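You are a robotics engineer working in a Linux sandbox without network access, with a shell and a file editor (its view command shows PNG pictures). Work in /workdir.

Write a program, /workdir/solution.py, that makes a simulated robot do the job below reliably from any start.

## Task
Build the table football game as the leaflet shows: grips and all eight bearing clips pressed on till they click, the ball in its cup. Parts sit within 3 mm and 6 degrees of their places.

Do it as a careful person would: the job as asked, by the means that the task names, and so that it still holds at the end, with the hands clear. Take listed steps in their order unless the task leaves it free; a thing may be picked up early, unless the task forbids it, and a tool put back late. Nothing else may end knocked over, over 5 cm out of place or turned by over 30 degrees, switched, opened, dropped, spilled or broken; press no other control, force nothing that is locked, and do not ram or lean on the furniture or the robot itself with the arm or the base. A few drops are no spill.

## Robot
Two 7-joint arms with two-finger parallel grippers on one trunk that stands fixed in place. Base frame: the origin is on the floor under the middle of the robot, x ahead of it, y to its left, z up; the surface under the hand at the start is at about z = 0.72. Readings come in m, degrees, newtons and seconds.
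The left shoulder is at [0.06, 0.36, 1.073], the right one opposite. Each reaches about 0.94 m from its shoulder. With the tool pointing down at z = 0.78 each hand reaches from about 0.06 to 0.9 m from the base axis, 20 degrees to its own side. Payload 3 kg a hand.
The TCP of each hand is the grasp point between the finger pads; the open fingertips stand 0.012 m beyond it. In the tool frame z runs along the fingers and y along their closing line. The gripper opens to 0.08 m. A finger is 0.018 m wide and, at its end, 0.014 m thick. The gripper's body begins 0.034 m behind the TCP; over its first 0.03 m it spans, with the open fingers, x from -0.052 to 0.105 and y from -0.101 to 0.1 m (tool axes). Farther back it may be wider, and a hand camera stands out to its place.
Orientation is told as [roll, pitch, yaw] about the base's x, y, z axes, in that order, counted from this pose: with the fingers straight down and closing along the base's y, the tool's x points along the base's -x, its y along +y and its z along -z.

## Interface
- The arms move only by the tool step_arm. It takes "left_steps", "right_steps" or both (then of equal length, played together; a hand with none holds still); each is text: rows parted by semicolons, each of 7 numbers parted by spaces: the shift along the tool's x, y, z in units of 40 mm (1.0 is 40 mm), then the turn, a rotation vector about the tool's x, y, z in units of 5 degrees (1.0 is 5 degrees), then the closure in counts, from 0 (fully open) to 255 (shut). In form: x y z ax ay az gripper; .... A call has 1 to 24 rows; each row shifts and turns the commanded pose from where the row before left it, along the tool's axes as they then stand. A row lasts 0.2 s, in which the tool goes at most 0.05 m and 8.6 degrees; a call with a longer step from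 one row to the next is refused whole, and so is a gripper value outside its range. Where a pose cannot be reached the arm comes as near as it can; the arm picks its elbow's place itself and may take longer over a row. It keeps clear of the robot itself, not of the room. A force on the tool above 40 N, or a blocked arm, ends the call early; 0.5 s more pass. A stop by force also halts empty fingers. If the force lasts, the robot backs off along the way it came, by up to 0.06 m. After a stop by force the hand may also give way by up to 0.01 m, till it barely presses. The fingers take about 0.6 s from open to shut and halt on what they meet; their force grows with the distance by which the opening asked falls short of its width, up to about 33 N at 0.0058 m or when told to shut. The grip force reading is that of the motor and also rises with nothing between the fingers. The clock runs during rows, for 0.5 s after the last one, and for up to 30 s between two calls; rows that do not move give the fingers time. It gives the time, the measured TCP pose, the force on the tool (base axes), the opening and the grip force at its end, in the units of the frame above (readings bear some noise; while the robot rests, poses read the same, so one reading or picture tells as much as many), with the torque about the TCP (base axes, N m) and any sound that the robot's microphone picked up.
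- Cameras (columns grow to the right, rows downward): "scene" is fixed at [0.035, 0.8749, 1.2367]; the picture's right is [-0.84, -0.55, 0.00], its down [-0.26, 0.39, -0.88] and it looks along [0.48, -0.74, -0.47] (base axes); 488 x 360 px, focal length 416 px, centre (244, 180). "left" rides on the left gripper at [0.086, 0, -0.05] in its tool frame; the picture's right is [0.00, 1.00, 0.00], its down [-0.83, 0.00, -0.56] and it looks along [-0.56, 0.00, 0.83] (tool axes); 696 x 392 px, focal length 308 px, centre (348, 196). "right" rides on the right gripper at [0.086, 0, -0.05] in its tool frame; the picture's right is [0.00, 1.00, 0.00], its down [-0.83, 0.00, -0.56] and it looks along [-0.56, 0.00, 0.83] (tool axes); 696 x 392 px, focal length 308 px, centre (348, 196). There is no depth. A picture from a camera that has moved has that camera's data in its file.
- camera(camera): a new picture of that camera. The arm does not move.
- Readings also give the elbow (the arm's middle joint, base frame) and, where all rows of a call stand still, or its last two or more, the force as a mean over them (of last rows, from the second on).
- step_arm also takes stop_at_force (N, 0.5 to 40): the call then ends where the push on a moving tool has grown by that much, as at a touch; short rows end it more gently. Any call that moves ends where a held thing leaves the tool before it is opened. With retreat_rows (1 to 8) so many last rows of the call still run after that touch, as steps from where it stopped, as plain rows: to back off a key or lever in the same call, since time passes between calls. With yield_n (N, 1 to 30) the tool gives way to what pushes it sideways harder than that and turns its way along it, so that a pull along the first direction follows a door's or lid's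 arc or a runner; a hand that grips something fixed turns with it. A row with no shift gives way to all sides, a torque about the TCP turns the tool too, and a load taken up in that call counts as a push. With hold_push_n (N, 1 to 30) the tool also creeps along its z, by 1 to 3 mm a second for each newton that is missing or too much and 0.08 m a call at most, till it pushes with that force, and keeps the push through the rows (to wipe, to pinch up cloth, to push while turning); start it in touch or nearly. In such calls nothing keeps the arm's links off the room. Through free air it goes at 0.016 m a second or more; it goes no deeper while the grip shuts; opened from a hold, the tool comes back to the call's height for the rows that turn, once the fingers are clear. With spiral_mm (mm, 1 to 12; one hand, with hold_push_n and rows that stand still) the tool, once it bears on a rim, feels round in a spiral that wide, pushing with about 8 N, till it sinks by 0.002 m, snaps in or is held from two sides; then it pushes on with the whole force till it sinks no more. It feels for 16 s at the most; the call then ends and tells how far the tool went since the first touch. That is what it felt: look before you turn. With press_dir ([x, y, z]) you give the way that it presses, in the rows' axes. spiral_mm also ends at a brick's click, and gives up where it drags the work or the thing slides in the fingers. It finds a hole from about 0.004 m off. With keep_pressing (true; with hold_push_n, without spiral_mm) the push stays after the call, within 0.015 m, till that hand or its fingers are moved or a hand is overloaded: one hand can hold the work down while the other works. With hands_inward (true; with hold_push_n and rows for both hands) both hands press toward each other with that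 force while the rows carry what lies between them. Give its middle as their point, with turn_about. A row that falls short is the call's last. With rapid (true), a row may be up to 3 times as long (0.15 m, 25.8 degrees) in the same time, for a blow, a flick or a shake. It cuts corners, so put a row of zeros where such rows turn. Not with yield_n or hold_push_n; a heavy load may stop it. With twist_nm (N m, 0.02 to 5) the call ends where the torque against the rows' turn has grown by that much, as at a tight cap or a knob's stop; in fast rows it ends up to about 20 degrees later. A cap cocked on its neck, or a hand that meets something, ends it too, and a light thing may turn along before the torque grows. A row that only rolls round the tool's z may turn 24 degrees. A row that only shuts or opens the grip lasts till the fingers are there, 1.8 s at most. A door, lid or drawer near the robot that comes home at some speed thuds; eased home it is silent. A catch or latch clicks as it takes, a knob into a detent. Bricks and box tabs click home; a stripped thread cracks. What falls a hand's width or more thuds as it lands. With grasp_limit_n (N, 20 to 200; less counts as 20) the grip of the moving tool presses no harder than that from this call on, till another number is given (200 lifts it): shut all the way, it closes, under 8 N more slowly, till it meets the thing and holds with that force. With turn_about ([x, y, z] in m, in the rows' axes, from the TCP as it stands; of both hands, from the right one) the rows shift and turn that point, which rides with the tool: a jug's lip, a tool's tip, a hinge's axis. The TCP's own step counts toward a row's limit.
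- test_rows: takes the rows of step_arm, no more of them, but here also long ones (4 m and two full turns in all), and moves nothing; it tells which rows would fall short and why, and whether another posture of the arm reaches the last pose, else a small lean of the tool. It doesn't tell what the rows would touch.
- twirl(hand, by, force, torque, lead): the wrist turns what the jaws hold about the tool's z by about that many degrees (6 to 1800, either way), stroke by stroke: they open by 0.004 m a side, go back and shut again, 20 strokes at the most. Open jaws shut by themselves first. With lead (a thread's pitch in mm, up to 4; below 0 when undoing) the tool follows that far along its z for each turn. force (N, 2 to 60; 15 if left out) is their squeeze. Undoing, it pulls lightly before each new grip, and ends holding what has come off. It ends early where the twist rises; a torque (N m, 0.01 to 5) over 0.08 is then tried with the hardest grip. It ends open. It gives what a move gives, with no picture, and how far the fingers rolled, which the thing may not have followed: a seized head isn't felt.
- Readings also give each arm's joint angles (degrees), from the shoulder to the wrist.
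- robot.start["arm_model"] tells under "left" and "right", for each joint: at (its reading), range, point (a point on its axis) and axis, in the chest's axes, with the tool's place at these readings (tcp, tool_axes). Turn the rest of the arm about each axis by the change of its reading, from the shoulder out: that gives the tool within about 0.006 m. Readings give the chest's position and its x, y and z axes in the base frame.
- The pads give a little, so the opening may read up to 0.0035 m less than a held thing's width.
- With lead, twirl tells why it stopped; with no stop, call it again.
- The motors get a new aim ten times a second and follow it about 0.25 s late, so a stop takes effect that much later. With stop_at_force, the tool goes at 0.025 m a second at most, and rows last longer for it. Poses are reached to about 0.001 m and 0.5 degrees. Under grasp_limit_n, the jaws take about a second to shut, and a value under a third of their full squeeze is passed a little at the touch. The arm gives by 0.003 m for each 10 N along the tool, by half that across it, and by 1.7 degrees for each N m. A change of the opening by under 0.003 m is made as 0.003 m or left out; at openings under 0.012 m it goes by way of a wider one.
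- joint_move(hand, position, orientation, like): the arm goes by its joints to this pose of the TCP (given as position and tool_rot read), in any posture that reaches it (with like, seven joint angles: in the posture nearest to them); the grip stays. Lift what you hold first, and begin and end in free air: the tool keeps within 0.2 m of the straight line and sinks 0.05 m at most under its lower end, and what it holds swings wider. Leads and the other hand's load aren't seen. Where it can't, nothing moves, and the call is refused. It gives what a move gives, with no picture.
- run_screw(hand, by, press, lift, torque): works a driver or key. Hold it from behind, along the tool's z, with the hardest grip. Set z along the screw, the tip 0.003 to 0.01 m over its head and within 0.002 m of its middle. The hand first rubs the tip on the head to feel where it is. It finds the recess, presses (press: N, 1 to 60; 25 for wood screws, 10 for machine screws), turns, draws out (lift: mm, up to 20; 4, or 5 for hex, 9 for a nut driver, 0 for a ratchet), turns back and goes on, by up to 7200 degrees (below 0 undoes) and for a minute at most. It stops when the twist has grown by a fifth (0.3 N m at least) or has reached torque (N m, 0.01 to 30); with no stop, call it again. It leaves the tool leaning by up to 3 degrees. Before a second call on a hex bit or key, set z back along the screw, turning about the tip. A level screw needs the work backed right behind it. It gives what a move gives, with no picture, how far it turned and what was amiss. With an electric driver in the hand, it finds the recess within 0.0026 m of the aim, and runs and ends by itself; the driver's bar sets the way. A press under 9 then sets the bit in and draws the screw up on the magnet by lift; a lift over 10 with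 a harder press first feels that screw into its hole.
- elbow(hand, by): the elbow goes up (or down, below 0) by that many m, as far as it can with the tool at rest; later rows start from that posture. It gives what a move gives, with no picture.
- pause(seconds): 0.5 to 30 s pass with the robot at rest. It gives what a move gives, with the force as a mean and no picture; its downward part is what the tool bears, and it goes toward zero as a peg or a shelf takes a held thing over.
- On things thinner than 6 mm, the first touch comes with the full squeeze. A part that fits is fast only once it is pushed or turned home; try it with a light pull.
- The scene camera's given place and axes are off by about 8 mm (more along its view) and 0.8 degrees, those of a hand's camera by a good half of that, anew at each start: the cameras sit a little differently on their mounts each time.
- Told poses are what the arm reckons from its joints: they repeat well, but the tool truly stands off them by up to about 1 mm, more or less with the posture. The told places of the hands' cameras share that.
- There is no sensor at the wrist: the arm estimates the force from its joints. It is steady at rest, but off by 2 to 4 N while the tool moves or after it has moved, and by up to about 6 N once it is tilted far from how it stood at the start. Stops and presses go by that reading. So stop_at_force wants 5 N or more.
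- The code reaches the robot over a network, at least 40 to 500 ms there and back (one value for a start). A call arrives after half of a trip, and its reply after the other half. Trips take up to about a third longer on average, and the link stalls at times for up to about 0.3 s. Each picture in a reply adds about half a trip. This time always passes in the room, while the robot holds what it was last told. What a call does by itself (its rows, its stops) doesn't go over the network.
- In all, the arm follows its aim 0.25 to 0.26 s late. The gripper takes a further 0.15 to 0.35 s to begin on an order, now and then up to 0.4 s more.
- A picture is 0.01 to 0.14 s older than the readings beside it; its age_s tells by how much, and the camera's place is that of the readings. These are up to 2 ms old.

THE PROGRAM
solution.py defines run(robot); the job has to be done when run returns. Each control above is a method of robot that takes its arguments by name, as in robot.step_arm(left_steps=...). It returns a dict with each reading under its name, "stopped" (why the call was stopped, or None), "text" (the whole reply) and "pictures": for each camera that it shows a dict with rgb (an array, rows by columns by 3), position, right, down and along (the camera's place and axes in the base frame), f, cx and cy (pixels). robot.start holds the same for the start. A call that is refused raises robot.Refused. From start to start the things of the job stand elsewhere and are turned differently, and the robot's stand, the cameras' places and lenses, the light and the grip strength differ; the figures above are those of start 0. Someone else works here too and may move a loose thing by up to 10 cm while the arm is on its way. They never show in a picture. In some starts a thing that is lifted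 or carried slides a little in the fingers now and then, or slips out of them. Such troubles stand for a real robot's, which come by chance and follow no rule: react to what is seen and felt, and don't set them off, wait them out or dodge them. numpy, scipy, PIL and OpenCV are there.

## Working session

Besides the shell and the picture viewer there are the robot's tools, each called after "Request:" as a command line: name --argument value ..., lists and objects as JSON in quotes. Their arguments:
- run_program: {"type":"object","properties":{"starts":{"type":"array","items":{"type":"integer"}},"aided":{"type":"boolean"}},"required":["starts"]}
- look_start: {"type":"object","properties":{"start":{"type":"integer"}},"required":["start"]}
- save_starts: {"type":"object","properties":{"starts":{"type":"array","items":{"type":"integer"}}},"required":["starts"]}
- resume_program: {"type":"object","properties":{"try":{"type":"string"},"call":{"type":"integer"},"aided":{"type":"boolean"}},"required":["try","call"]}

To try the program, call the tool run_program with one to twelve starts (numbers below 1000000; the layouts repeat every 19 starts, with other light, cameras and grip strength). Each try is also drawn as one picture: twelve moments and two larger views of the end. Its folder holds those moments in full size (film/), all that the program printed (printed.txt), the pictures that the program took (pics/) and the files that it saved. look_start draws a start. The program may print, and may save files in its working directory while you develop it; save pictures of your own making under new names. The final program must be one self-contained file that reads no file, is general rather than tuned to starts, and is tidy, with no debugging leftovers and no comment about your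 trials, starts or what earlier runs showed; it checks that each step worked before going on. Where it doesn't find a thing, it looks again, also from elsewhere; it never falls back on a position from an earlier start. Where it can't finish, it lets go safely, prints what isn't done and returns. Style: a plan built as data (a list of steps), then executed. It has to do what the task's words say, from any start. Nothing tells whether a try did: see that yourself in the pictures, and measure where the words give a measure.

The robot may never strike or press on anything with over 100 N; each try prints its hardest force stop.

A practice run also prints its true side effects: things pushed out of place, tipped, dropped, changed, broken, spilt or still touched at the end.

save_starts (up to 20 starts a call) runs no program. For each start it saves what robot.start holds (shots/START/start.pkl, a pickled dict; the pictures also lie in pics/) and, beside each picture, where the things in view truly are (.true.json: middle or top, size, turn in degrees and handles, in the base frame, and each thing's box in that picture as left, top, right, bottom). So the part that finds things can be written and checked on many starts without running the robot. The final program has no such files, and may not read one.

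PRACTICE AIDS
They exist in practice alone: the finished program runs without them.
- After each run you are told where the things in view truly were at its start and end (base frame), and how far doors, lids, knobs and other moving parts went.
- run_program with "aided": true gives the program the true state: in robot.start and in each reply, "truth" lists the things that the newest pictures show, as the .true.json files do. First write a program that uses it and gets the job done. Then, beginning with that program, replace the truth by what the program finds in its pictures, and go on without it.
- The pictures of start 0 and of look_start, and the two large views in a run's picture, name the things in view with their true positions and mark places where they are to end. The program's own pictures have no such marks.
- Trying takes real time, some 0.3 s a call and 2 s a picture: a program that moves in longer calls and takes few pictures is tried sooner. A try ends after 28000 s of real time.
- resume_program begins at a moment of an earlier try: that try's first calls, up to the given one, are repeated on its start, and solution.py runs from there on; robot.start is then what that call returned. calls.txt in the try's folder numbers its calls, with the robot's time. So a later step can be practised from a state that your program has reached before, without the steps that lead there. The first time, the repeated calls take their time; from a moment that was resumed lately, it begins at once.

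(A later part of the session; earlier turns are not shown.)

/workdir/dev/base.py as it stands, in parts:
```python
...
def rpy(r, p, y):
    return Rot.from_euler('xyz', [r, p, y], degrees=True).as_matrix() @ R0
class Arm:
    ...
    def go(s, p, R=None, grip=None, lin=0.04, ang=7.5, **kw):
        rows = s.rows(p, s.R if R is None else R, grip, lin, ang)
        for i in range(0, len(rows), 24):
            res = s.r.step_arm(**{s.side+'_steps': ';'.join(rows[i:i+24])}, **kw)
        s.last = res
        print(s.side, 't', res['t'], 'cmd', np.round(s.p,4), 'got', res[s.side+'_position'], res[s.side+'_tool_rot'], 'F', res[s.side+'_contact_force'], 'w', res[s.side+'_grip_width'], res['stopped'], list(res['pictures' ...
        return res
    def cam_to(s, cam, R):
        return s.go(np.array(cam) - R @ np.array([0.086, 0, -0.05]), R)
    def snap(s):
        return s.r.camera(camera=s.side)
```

Request:
run_program --starts '[0]' --aided true

```text
start 0: the program ran to its end; ended at 22 s after 21 calls; force stops 0; side effects: none; picture: runs/003_start0/film.png
truly, at the start (base frame, m): table football frame middle [0.498, 0.045, 0.763], turned -91.0 degrees; keeper rod middle [0.54, -0.338, 0.763], turned 90.0 degrees; striker rod middle [0.6, -0.338, 0.763], turned -90.0 degrees; red goal middle [0.587, -0.155, 0.744], turned 88.0 degrees; striker rod middle [0.54, 0.358, 0.763], turned 90.0 degrees; keeper rod middle [0.6, 0.358, 0.763], turned -90.0 degrees; blue goal middle [0.391, 0.344, 0.744], turned 151.0 degrees; game ball middle [0.695, 0.374, 0.73], turned 124.0 degrees; rod grip middle [0.448, -0.315, 0.73], turned 137.0 degrees; rod grip middle [0.32, -0.267, 0.73], turned 157.0 degrees; bearing clip middle [0.428, -0.203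, 0.729], turned -38.0 degrees; bearing clip middle [0.482, -0.132, 0.729], turned 164.0 degrees; bearing clip middle [0.396, -0.283, 0.729], turned -104.0 degrees; bearing clip middle [0.488, -0.389, 0.729], turned -61.0 degrees; rod grip middle [0.453, 0.271, 0.73], turned -61.0 degrees; rod grip middle [0.427, 0.448, 0.73], turned -55.0 degrees
truly, at the end (base frame, m): table football frame middle [0.498, 0.045, 0.763], turned -91.0 degrees; keeper rod middle [0.54, -0.338, 0.763], turned 90.0 degrees; striker rod middle [0.6, -0.338, 0.763], turned -90.0 degrees; red goal middle [0.587, -0.155, 0.744], turned 88.0 degrees; striker rod middle [0.54, 0.358, 0.763], turned 90.0 degrees; keeper rod middle [0.6, 0.358, 0.763], turned -90.0 degrees; blue goal middle [0.391, 0.344, 0.744], turned 151.0 degrees; game ball middle [0.695, 0.374, 0.73], turned 124.0 degrees; rod grip middle [0.448, -0.315, 0.73], turned 137.0 degrees; rod grip middle [0.32, -0.267, 0.73], turned 157.0 degrees; bearing clip middle [0.428, -0.203, 0.729], turned -38.0 degrees; bearing clip middle [0.482, -0.132, 0.729], turned 164.0 degrees; bearing clip middle [0.396, -0.283, 0.729], turned -104.0 degrees; bearing clip middle [0.488, -0.389, 0.729], turned -61.0 degrees; rod grip middle [0.453, 0.271, 0.73], turned -61.0 degrees; rod grip middle [0.427, 0.448, 0.73], turned -55.0 degrees
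'name': 'rod grip', 'centre': [0.453, 0.271, 0.73], 'size': [0.02, 0.02, 0.056], 'yaw': -61.0, 'tilt': 90, 'foot_top_z': [0.72, 0.74]}, {'name': 'rod grip', 'centre': [0.427, 0.448, 0.73], 'size': [0.02, 0.02, 0.056], 'yaw': -55.0, 'tilt': 90, 'foot_top_z': [0.72, 0.74]}]
right t 1.6 cmd [ 0.45 -0.35  1.05] got [0.45, -0.3504, 1.0499] [0.2, 0.0, 0.1] F [0.5, 1.0, -0.9] w 0.0799 None []
left t 3.4 cmd [0.6141 0.075  1.0083] got [0.6132, 0.0749, 1.0085] [-0.1, -25.9, 0.3] F [-3.3, -1.8, -1.1] w 0.0799 None []
t: 3.4
left_position: [0.6132, 0.0749, 1.0085]
left_tool_rot: [-0.1, -25.9, 0.3]
left_contact_force: [-3.3, -1.8, -1.1]
left_torque: [0.06, -0.28, 0.02]
left_grip_width: 0.0799
left_finger_force: 0.1
left_joint angles: [14.6, 9.1, 13.4, 124.1, -31.2, 27.1, 53.1]
left_elbow: [0.1798, 0.3091, 1.372]
right_position: [0.4498, -0.3501, 1.0502]
right_tool_rot: [0.0, 0.0, 0.0]
right_contact_force: [0.1, -0.5, -1.5]
right_torque: [-0.03, -0.03, 0.02]
right_grip_width: 0.0799
right_finger_force: 0.1
right_joint angles: [7.7, -26.5, -6.0, 148.7, -3.2, 57.8, 4.0]
right_elbow: [-0.006, -0.3778, 1.3921]
left joints allow a turn about the tool's z of: [270.0, -70.0]
chest position: [-0.0002, -0.0001, 1.0731]
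chest axes: [[1.0, -0.0001, 0.0002], [0.0001, 1.0, -0.0002], [-0.0002, 0.0002, 1.0]]
taken
dict_keys(['stopped', 'text', 'taken', 'truth', 'pictures'])
left t 6.0 cmd [0.7809 0.2    1.0166] got [0.7802, 0.1983, 1.0168] [0.1, -26.0, -0.1] F [-0.7, 0.4, -0.8] w 0.0799 None []
left t 8.3 cmd [0.7809 0.075  1.0166] got [0.7808, 0.0761, 1.0171] [0.1, -26.0, -0.1] F [-1.4, 0.4, -1.5] w 0.0799 None []
left t 9.9 cmd [ 0.7809 -0.05    1.0166] got [0.7807, -0.0495, 1.0171] [0.2, -26.0, -0.1] F [-1.7, -0.2, -0.6] w 0.0799 None []
left t 12.0 cmd [0.7409 0.2    0.947 ] got [0.7397, 0.2005, 0.9475] [0.0, -26.1, -0.2] F [-1.0, -1.7, -1.5] w 0.0799 None []
left t 13.7 cmd [0.7409 0.075  0.947 ] got [0.7409, 0.0756, 0.9468] [0.1, -26.0, -0.1] F [-1.8, -0.9, -1.6] w 0.0799 None []
left t 15.4 cmd [ 0.7409 -0.05    0.947 ] got [0.7406, -0.0491, 0.9466] [0.2, -26.0, -0.1] F [-1.5, -0.7, -1.3] w 0.0799 None []
left t 18.2 cmd [0.7034 0.2    0.8817] got [0.7034, 0.1988, 0.8823] [0.1, -26.0, -0.1] F [-0.6, -2.1, -0.6] w 0.0799 None []
left t 20.5 cmd [0.7034 0.075  0.8817] got [0.7032, 0.077, 0.8821] [0.1, -26.0, -0.1] F [-1.7, -1.4, -0.4] w 0.0799 None []
left t 22.2 cmd [ 0.7034 -0.05    0.8817] got [0.7028, -0.0485, 0.8825] [0.2, -26.0, -0.1] F [-1.4, -1.2, -1.0] w 0.0799 None []
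```

```bash
cd /workdir; ls -R runs/003_start0; head -c 900 runs/003_start0/printed.txt; cat runs/003_start0/calls.txt | cut -c1-200
```

```text
runs/003_start0:
calls.txt
film
film.png
pics
printed.txt
solution.py

runs/003_start0/film:
00_0s.png
01_0s.png
02_6s.png
03_6s.png
04_6s.png
05_12s.png
06_12s.png
07_18s.png
08_18s.png
09_18s.png
10_22s.png
11_22s.png

runs/003_start0/pics:
000_left.json
000_left.png
000_right.json
000_right.png
000_scene.json
000_scene.png
003_left.json
003_left.png
006_left.json
006_left.png
008_left.json
008_left.png
010_left.json
010_left.png
013_left.json
013_left.png
015_left.json
015_left.png
017_left.json
017_left.png
020_left.json
020_left.png
022_left.json
022_left.png
024_left.json
024_left.png
/workdir/runs/003_start0 ['.link', 'solution.py', 'printed.txt', 'pics'] True
['Refused', '_answer', '_n', 'start']
[{'name': 'table football frame', 'centre': [0.498, 0.045, 0.763], 'size': [0.201, 0.346, 0.086], 'yaw': -91.0, 'tilt': 0, 'foot_top_z': [0.72, 0.806]}, {'name': 'keeper rod', 'centre': [0.54, -0.338, 0.763], 'size': [0.063, 0.013, 0.272], 'yaw': 90.0, 'tilt': 90, 'foot_top_z': [0.732, 0.795]}, {'name': 'striker rod', 'centre': [0.6, -0.338, 0.763], 'size': [0.063, 0.013, 0.272], 'yaw': -90.0, 'tilt': 90, 'foot_top_z': [0.732, 0.795]}, {'name': 'red goal', 'centre': [0.587, -0.155, 0.744], 'size': [0.058, 0.033, 0.048], 'yaw': 88.0, 'tilt': 0, 'foot_top_z': [0.72, 0.768]}, {'name': 'striker rod', 'centre': [0.54, 0.358, 0.763], 'size': [0.063, 0.013, 0.272], 'yaw': 90.0, 'tilt': 90, 'foot_top_z': [0.732, 0.795]}, {'name': 'keeper rod', 'centre': [0.6, 0.358, 0.763], 'size':1 1.6 s step_arm
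2 3.4 s step_arm
3 3.5 s camera
4 6.0 s step_arm
5 6.1 s camera
6 8.3 s step_arm
7 8.4 s camera
8 9.9 s step_arm
9 10.0 s camera
10 12.0 s step_arm
11 12.1 s camera
12 13.7 s step_arm
13 13.8 s camera
14 15.4 s step_arm
15 15.4 s camera
16 18.2 s step_arm
17 18.3 s camera
18 20.5 s step_arm
19 20.6 s camera
20 22.2 s step_arm
21 22.3 s camera
```

View /workdir/runs/003_start0/film.png

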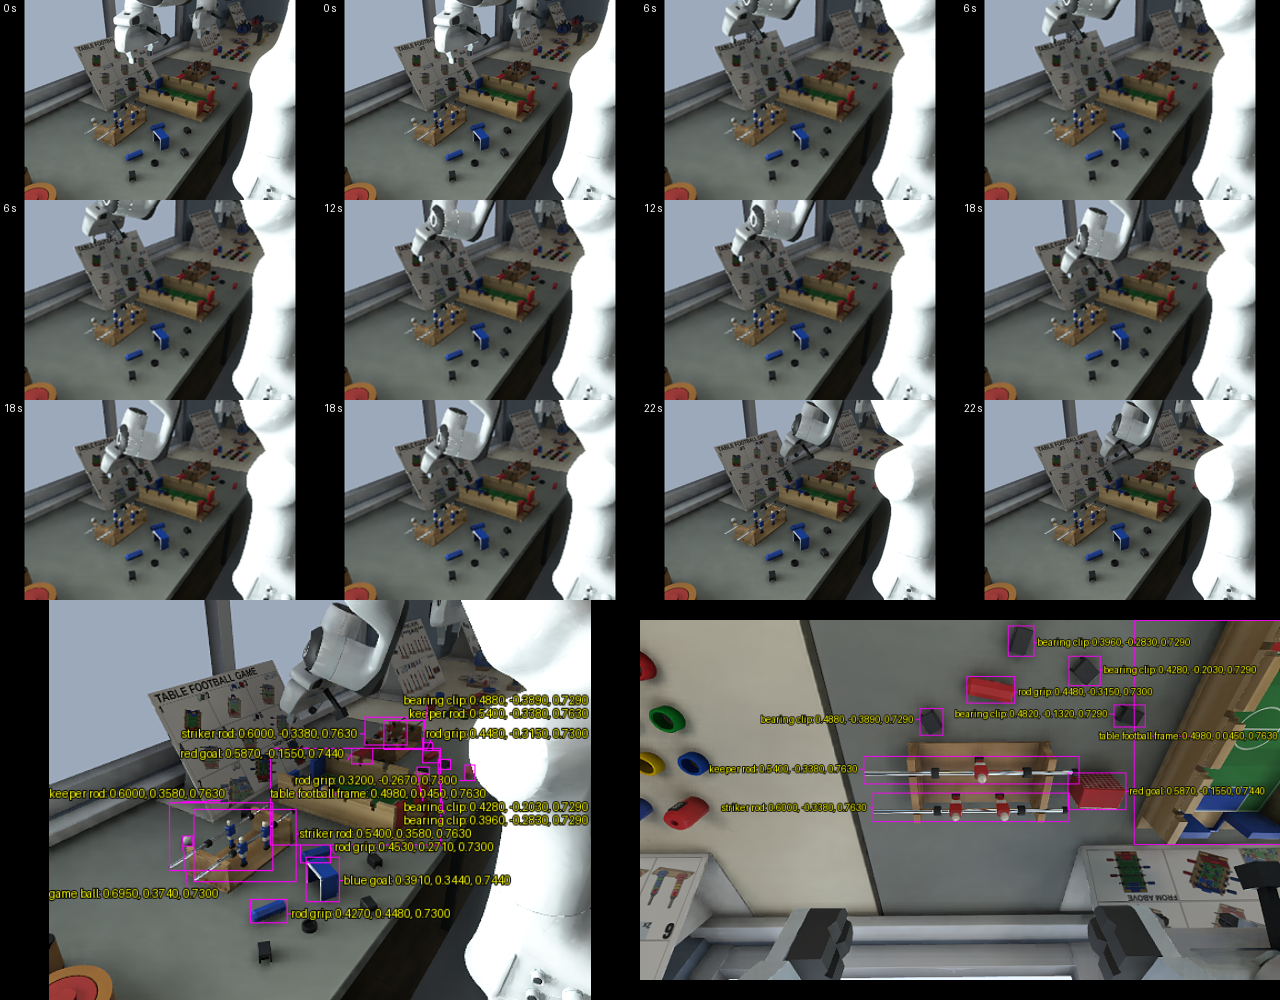

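```bash
cd /workdir; python3 -c "
import cv2,numpy as np
d='runs/003_start0/pics/'
im=cv2.imread(d+'003_left.png')[::-1,::-1]
cv2.imwrite('tmp/leaf.png',cv2.resize(im,None,fx=2,fy=2,interpolation=cv2.INTER_CUBIC))
for k,ns in enumerate([(6,8,10),(13,15,17),(20,22,24)]):
    ims=[cv2.resize(cv2.imread(d+'%03d_left.png'%n)[::-1,::-1][60:,190:510],None,fx=2,fy=2,interpolation=cv2.INTER_CUBIC) for n in ns]
    cv2.imwrite(f'tmp/leaf{k}.png',np.hstack(ims))
"
```

```text
(no output)
```

View /workdir/tmp/leaf.png

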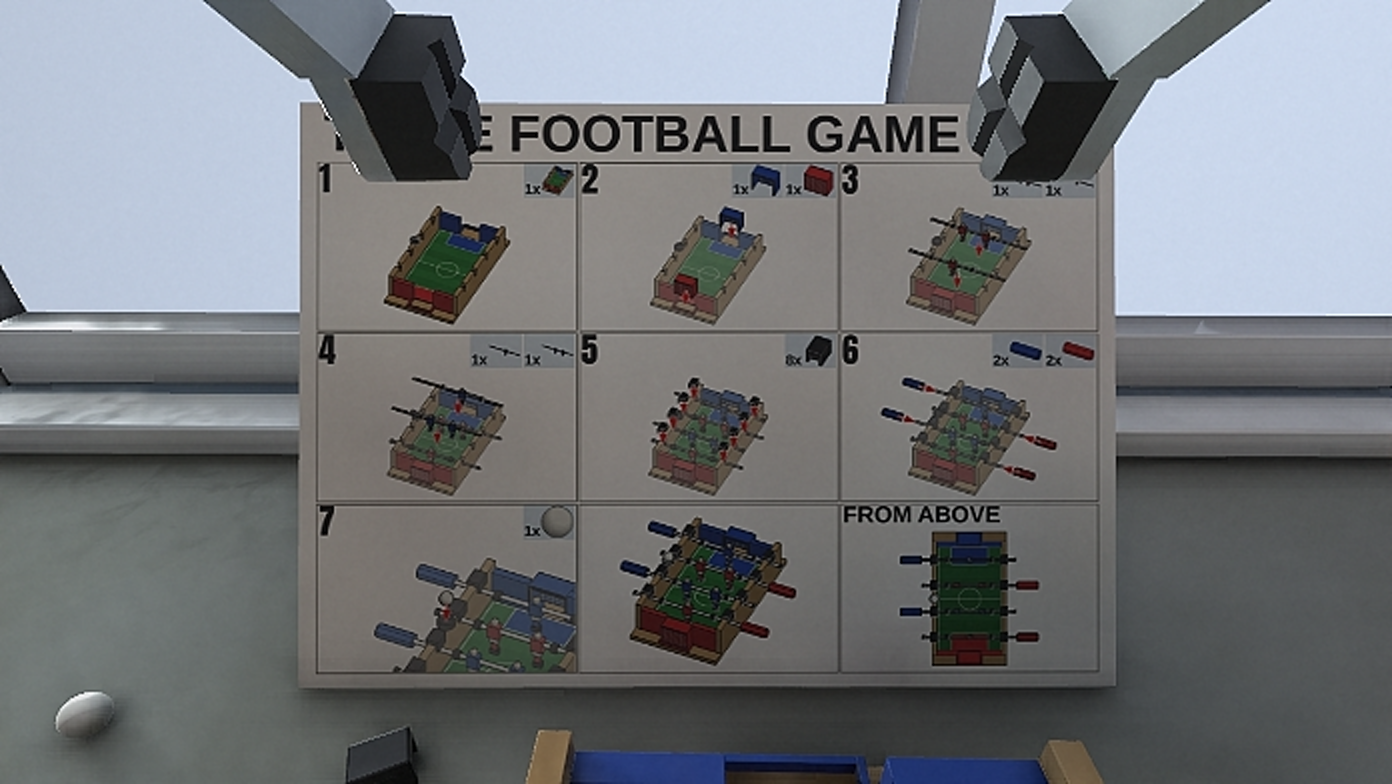

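View /workdir/tmp/leaf0.png

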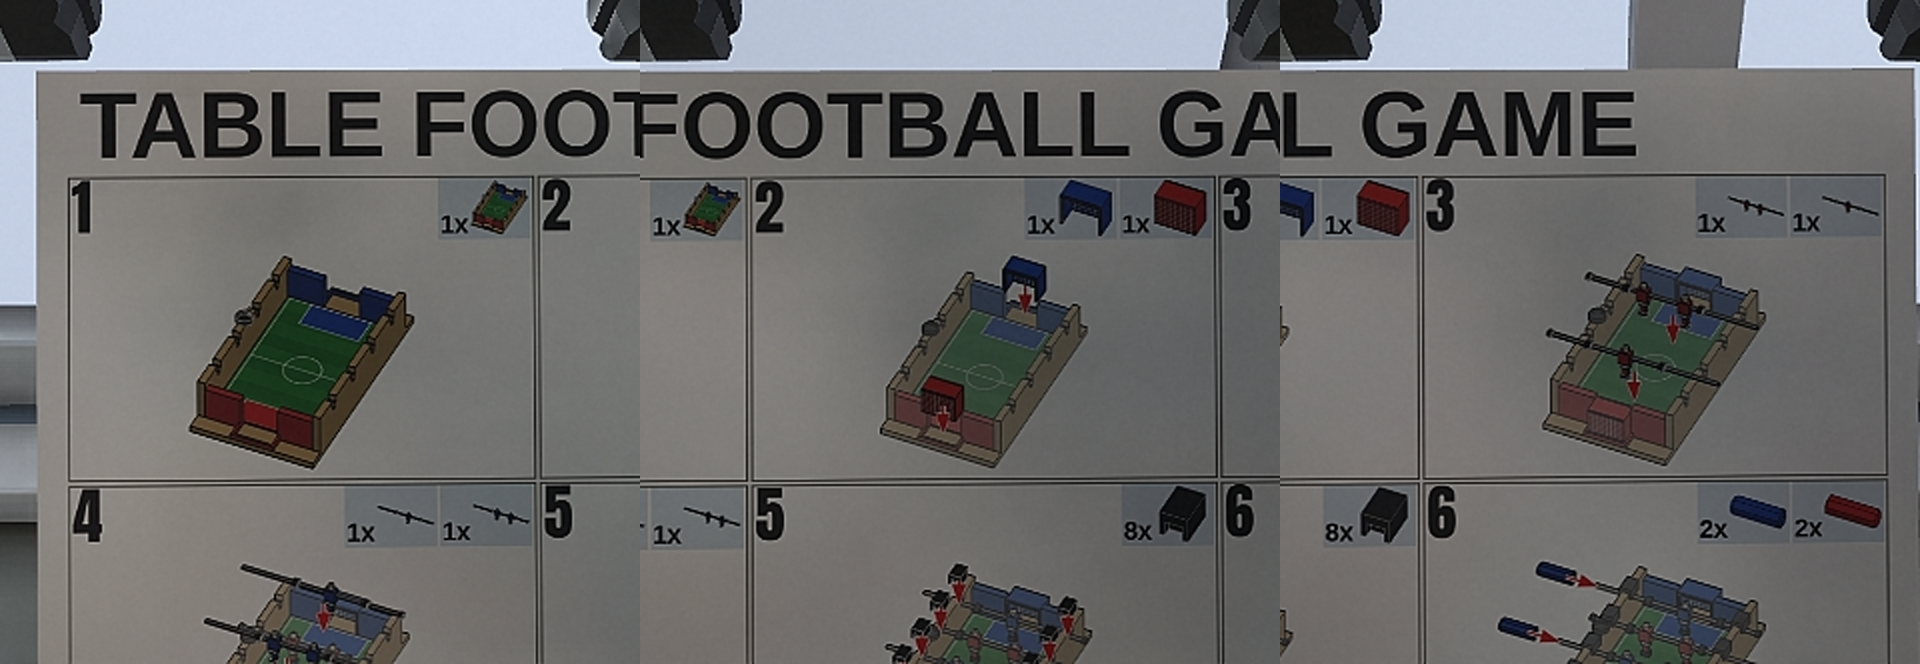

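View /workdir/tmp/leaf1.png

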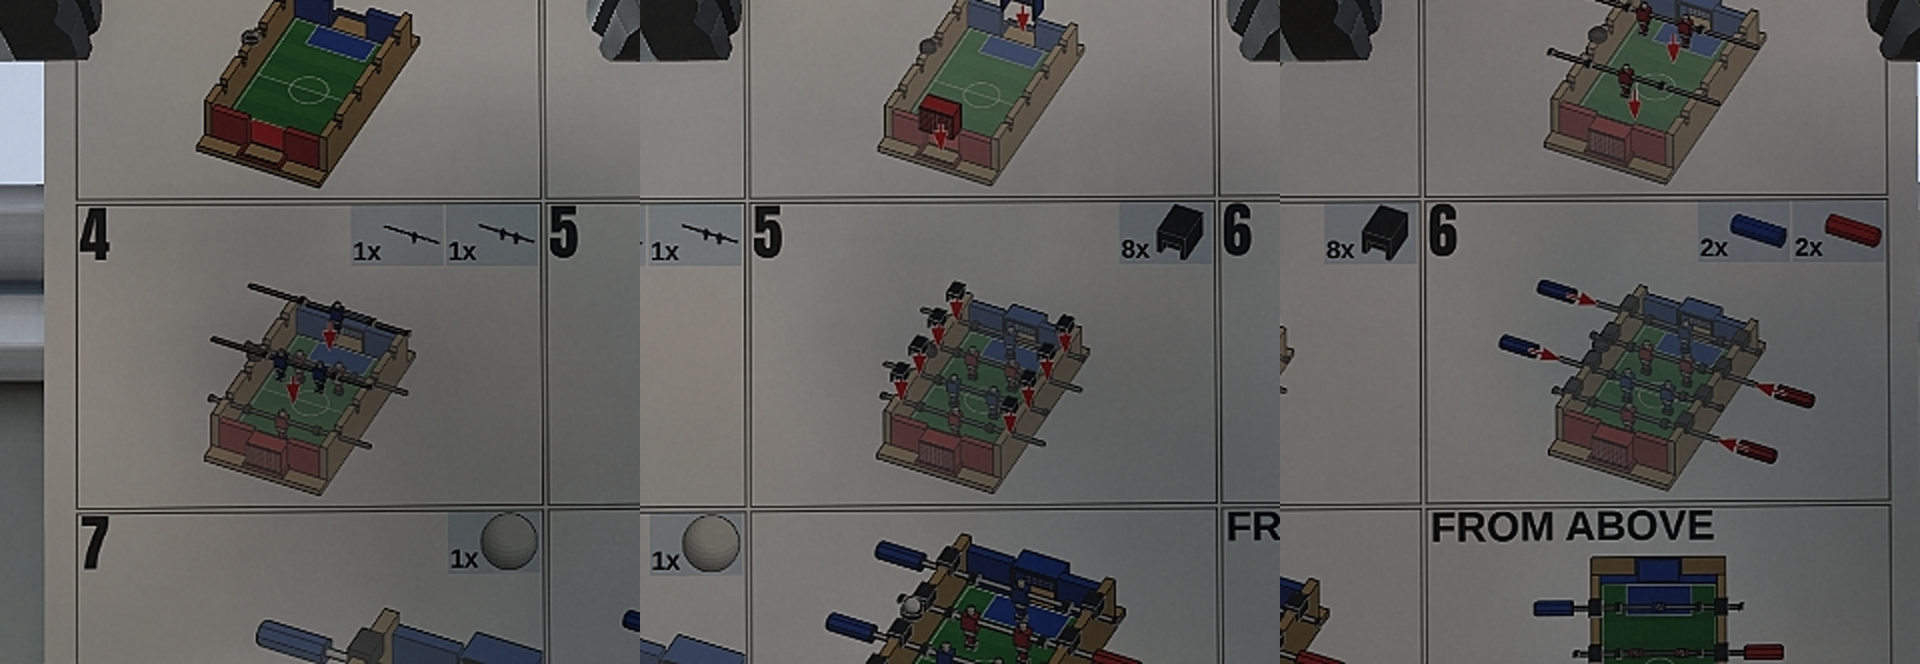

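View /workdir/tmp/leaf2.png

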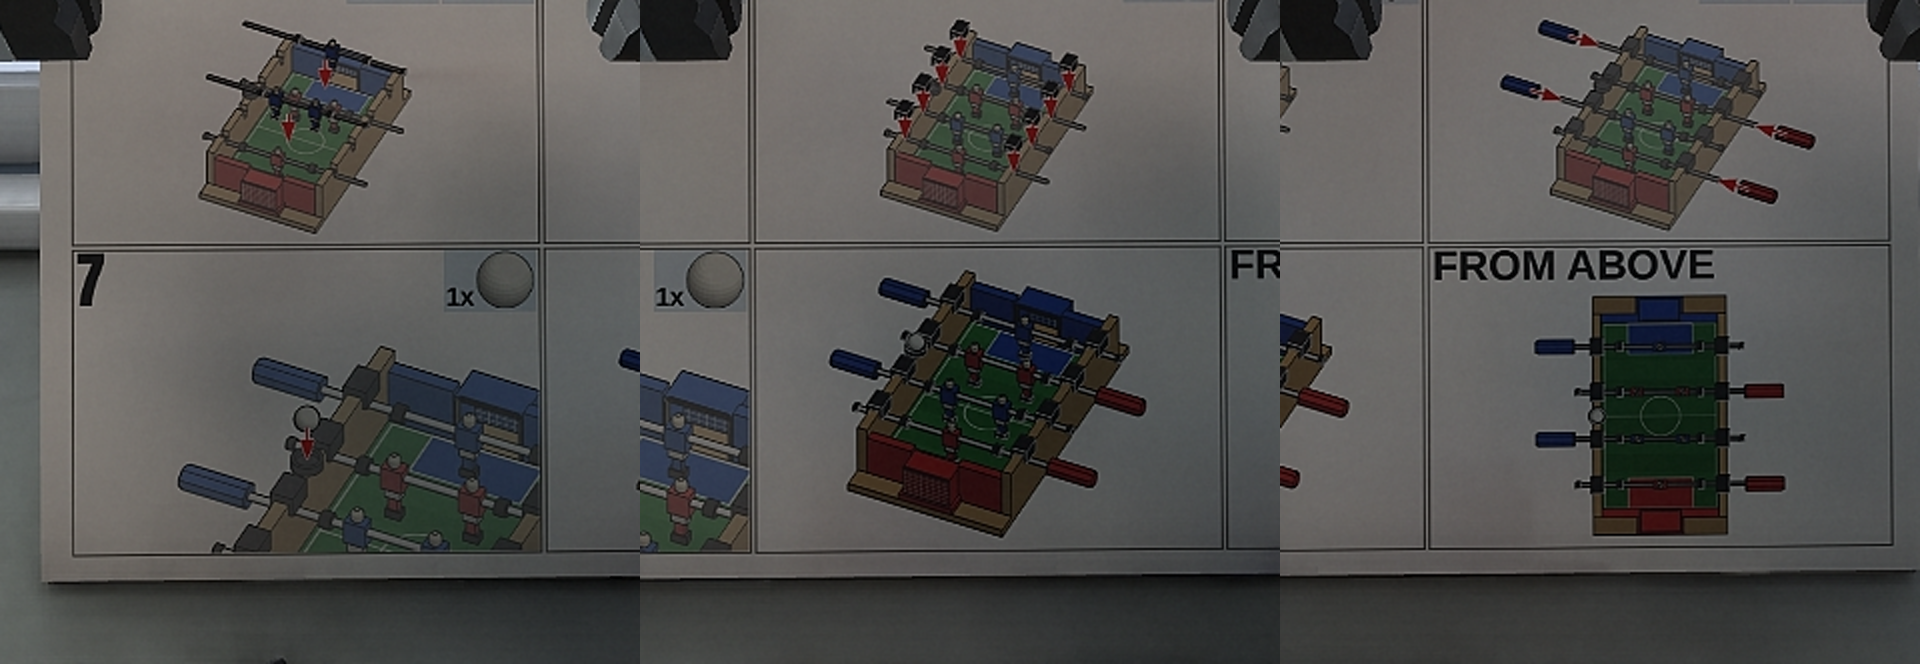

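View /workdir/tmp/scenes1.png

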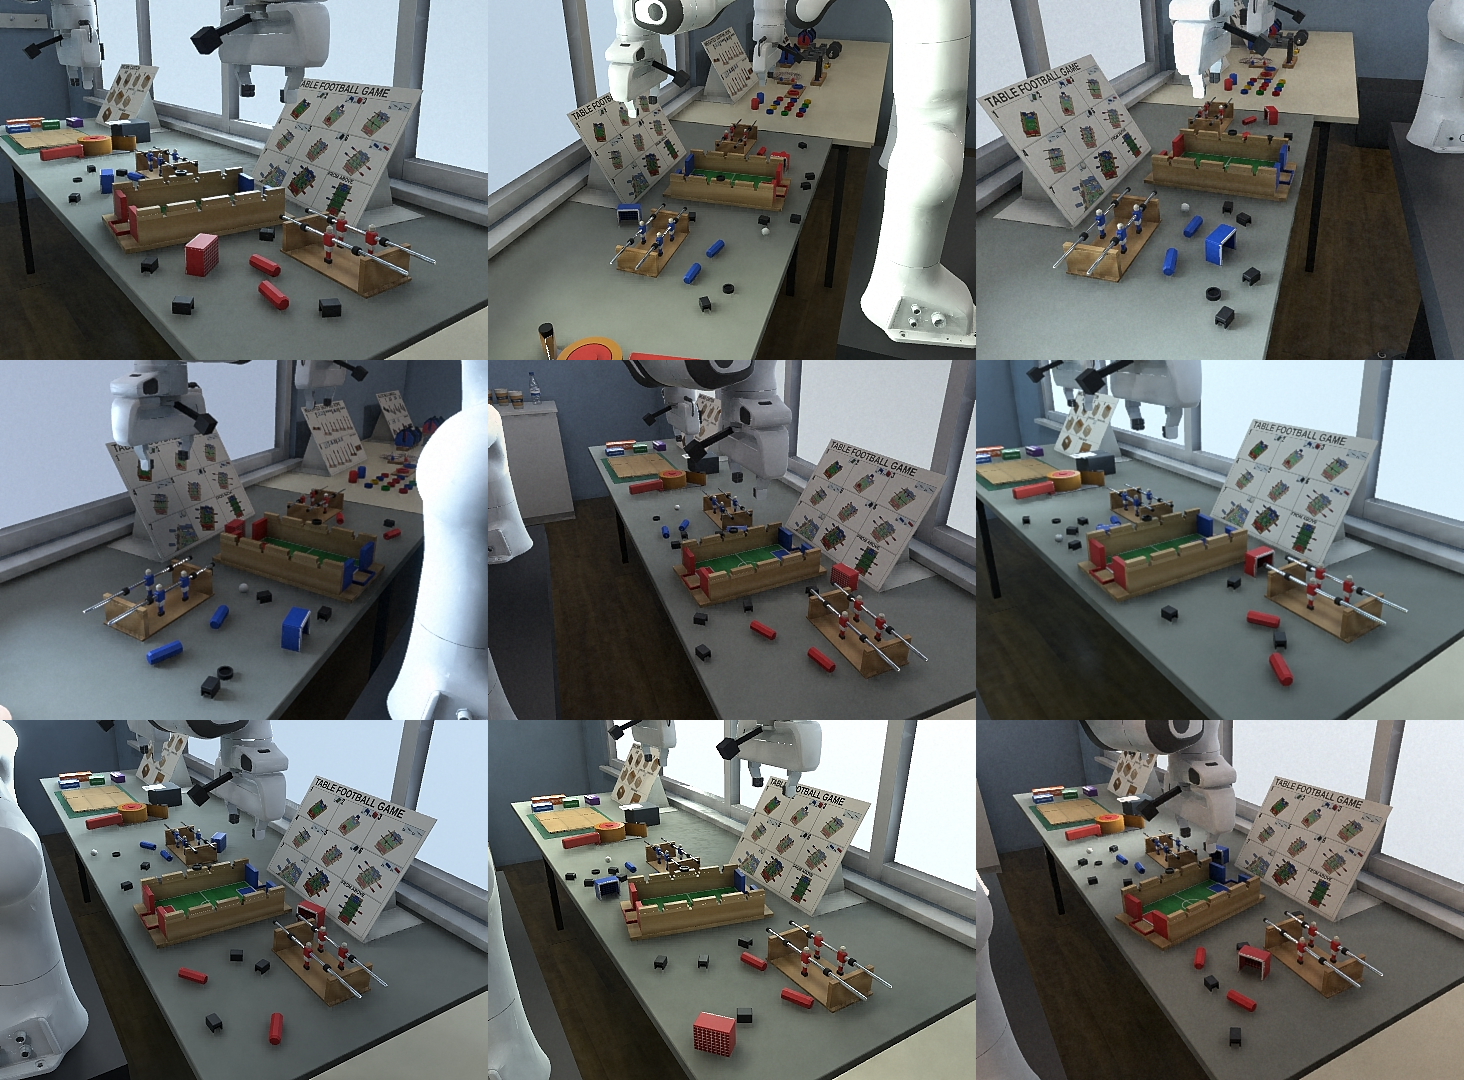

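```bash
cd /workdir; cat dev/base.py > solution.py; cat >> solution.py <<'EOF'
def look(A, target, dist, yaw, elev):
    """camera looks at target from dist, elev degrees from vertical"""
    R = Rot.from_euler('z', yaw, degrees=True).as_matrix() @ rpy(0, 34-elev, 0)
    al = R @ np.array([-0.56, 0, 0.828])
    A.cam_to(np.array(target) - dist*al, R)
    A.r.step_arm(**{A.side+'_steps': '0 0 0 0 0 0 %d' % A.grip})
    A.snap()
def run(robot):
    L = Arm(robot, 'left'); Rr = Arm(robot, 'right')
    Rr.go([0.45, -0.35, 1.05])
    look(L, [0.498, 0.045, 0.76], 0.33, 0, 0)
    look(L, [0.37, 0.045, 0.76], 0.2, 0, 0)
    look(L, [0.37, 0.045, 0.76], 0.2, 0, 34)
    look(L, [0.498, 0.045, 0.76], 0.2, 0, 10)
    look(L, [0.62, 0.045, 0.76], 0.2, 0, 10)
    look(L, [0.64, 0.045, 0.76], 0.2, 0, 40)
    look(L, [0.498, 0.045, 0.76], 0.27, -90, 34)
    look(L, [0.498, 0.135, 0.78], 0.17, -90, 50)
    look(L, [0.57, 0.358, 0.78], 0.2, 0, 0)
    look(L, [0.57, 0.358, 0.78], 0.18, 0, 50)
    look(L, [0.391, 0.344, 0.74], 0.17, 0, 34)
    look(L, [0.391, 0.344, 0.74], 0.17, -90, 34)
    look(L, [0.33, 0.42, 0.73], 0.15, 0, 25)
    look(L, [0.427, 0.448, 0.73], 0.15, -55, 45)
EOF
```

```text
(no output)
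```

Request:
run_program --starts '[0]' --aided true

```text
start 0: the program ran to its end; ended at 43 s after 43 calls; force stops 0; side effects: none; picture: runs/004_start0/film.png
truly, at the start (base frame, m): table football frame middle [0.498, 0.045, 0.763], turned -91.0 degrees; keeper rod middle [0.54, -0.338, 0.763], turned 90.0 degrees; striker rod middle [0.6, -0.338, 0.763], turned -90.0 degrees; red goal middle [0.587, -0.155, 0.744], turned 88.0 degrees; striker rod middle [0.54, 0.358, 0.763], turned 90.0 degrees; keeper rod middle [0.6, 0.358, 0.763], turned -90.0 degrees; blue goal middle [0.391, 0.344, 0.744], turned 151.0 degrees; game ball middle [0.695, 0.374, 0.73], turned 124.0 degrees; rod grip middle [0.448, -0.315, 0.73], turned 137.0 degrees; rod grip middle [0.32, -0.267, 0.73], turned 157.0 degrees; bearing clip middle [0.428, -0.203, 0.729], turned -38.0 degrees; bearing clip middle [0.482, -0.132, 0.729], turned 164.0 degrees; bearing clip middle [0.396, -0.283, 0.729], turned -104.0 degrees; bearing clip middle [0.488, -0.389, 0.729], turned -61.0 degrees; rod grip middle [0.453, 0.271, 0.73], turned -61.0 degrees; rod grip middle [0.427, 0.448, 0.73], turned -55.0 degrees
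truly, at the end (base frame, m): table football frame middle [0.449, 0.085, 0.763], turned -90.0 degrees; keeper rod middle [0.54, -0.338, 0.763], turned 90.0 degrees; striker rod middle [0.6, -0.338, 0.763], turned -90.0 degrees; red goal middle [0.587, -0.155, 0.744], turned 88.0 degrees; striker rod middle [0.54, 0.358, 0.763], turned 90.0 degrees; keeper rod middle [0.6, 0.358, 0.763], turned -90.0 degrees; blue goal middle [0.391, 0.344, 0.744], turned 151.0 degrees; game ball middle [0.695, 0.374, 0.73], turned 124.0 degrees; rod grip middle [0.448, -0.315, 0.73], turned 137.0 degrees; rod grip middle [0.32, -0.267, 0.73], turned 157.0 degrees; bearing clip middle [0.428, -0.203, 0.729], turned -38.0 degrees; bearing clip middle [0.482, -0.132, 0.729], turned 164.0 degrees; bearing clip middle [0.396, -0.283, 0.729], turned -104.0 degrees; bearing clip middle [0.488, -0.389, 0.729], turned -61.0 degrees; rod grip middle [0.453, 0.271, 0.73], turned -61.0 degrees; rod grip middle [0.427, 0.448, 0.73], turned -55.0 degrees
right t 1.6 cmd [ 0.45 -0.35  1.05] got [0.4495, -0.3507, 1.05] [0.2, 0.0, 0.1] F [0.6, 1.0, -0.7] w 0.0799 None []
left t 3.7 cmd [0.5409 0.045  1.0003] got [0.5404, 0.0449, 0.9999] [0.1, 34.2, -0.1] F [-2.4, -1.1, 0.1] w 0.0799 None []
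left t 6.2 cmd [0.4131 0.045  0.8704] got [0.4133, 0.0451, 0.8705] [0.0, 34.1, -0.1] F [-0.5, 1.1, 0.6] w 0.0799 None []
left t 8.7 cmd [0.344  0.045  0.8756] got [0.3436, 0.0448, 0.8758] [-0.2, 0.0, 0.1] F [-1.9, -0.1, -0.1] w 0.0799 None []
left t 11.1 cmd [0.5213 0.045  0.8762] got [0.5213, 0.0459, 0.8768] [0.0, 24.3, -0.1] F [-0.4, -0.1, 1.3] w 0.0799 None []
left t 13.4 cmd [0.6433 0.045  0.8762] got [0.6431, 0.0448, 0.876] [0.1, 24.2, -0.1] F [-2.1, 0.9, 0.6] w 0.0799 None []
left t 15.7 cmd [0.6021 0.045  0.8722] got [0.6019, 0.0455, 0.8725] [0.1, -5.9, 0.2] F [-0.5, 0.1, -0.6] w 0.0799 None []
left t 19.9 cmd [0.498  0.1102 0.9336] got [0.4976, 0.1101, 0.9337] [0.2, 0.0, -90.1] F [-1.4, -0.4, -0.1] w 0.0799 None []
left t 21.9 cmd [0.498  0.1689 0.8647] got [0.4987, 0.1686, 0.8643] [0.0, -15.9, -89.9] F [-0.9, -0.6, -0.2] w 0.0799 None []
left t 26.2 cmd [0.6131 0.358  0.8904] got [0.6131, 0.3582, 0.8905] [0.0, 34.1, -0.1] F [-2.7, 0.0, 0.8] w 0.0799 None []
left t 29.2 cmd [0.5285 0.358  0.8711] got [0.5287, 0.3579, 0.8714] [0.3, -16.0, -0.1] F [-0.9, -1.4, -0.1] w 0.0799 None []
left t 31.4 cmd [0.3818 0.344  0.8308] got [0.3819, 0.3447, 0.8307] [-0.1, -0.1, 0.1] F [-0.7, 0.0, -0.7] w 0.0799 None []
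left t 35.3 cmd [0.391  0.3532 0.8308] got [0.3919, 0.3532, 0.831] [0.0, -0.1, -90.2] F [-1.5, 1.6, 0.1] w 0.0799 None []
left t 39.4 cmd [0.3436 0.42   0.803 ] got [0.3433, 0.4202, 0.8028] [0.0, 9.0, 0.1] F [-1.6, 0.6, -0.1] w 0.0799 None []
left t 42.5 cmd [0.42   0.458  0.8032] got [0.4206, 0.4579, 0.8035] [0.2, -10.7, -55.3] F [-2.0, 0.4, -0.9] w 0.0799 None []
```

```bash
cd /workdir; ls runs/004_start0/pics/*left.png; cat > dev/mont.py <<'EOF'
import cv2,numpy as np,sys,glob
def mont(files,out,cols=2,scale=1.0,rot=True,gamma=0.75,crop=None):
    ims=[]
    for f in files:
        im=cv2.imread(f) if isinstance(f,str) else f
        if rot: im=im[::-1,::-1]
        if crop: im=im[crop[1]:crop[3],crop[0]:crop[2]]
        im=(255*(im/255.)**gamma).astype(np.uint8)
        im=cv2.resize(im,None,fx=scale,fy=scale,interpolation=cv2.INTER_CUBIC)
        if isinstance(f,str): cv2.putText(im,f.split('/')[-1],(5,15),0,0.5,(0,255,255),1)
        ims.append(im)
    H=max(i.shape[0] for i in ims);W=max(i.shape[1] for i in ims)
    ims=[cv2.copyMakeBorder(i,0,H-i.shape[0],0,W-i.shape[1],0) for i in ims]
    while len(ims)%cols: ims.append(ims[0]*0)
    cv2.imwrite(out,np.vstack([np.hstack(ims[i:i+cols]) for i in range(0,len(ims),cols)]))
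if __name__=='__main__':
    mont(sys.argv[4:],sys.argv[1],int(sys.argv[2]),float(sys.argv[3]))
EOF
f=(runs/004_start0/pics/*left.png); python3 dev/mont.py tmp/a.png 2 1.4 ${f[@]:1:4};python3 dev/mont.py tmp/b.png 2 1.4 ${f[@]:5:4};python3 dev/mont.py tmp/c.png 2 1.4 ${f[@]:9:6}
```

```text
runs/004_start0/pics/000_left.png
runs/004_start0/pics/004_left.png
runs/004_start0/pics/008_left.png
runs/004_start0/pics/011_left.png
runs/004_start0/pics/015_left.png
runs/004_start0/pics/018_left.png
runs/004_start0/pics/021_left.png
runs/004_start0/pics/025_left.png
runs/004_start0/pics/028_left.png
runs/004_start0/pics/032_left.png
runs/004_start0/pics/035_left.png
runs/004_start0/pics/039_left.png
runs/004_start0/pics/042_left.png
runs/004_start0/pics/046_left.png
runs/004_start0/pics/049_left.png
```

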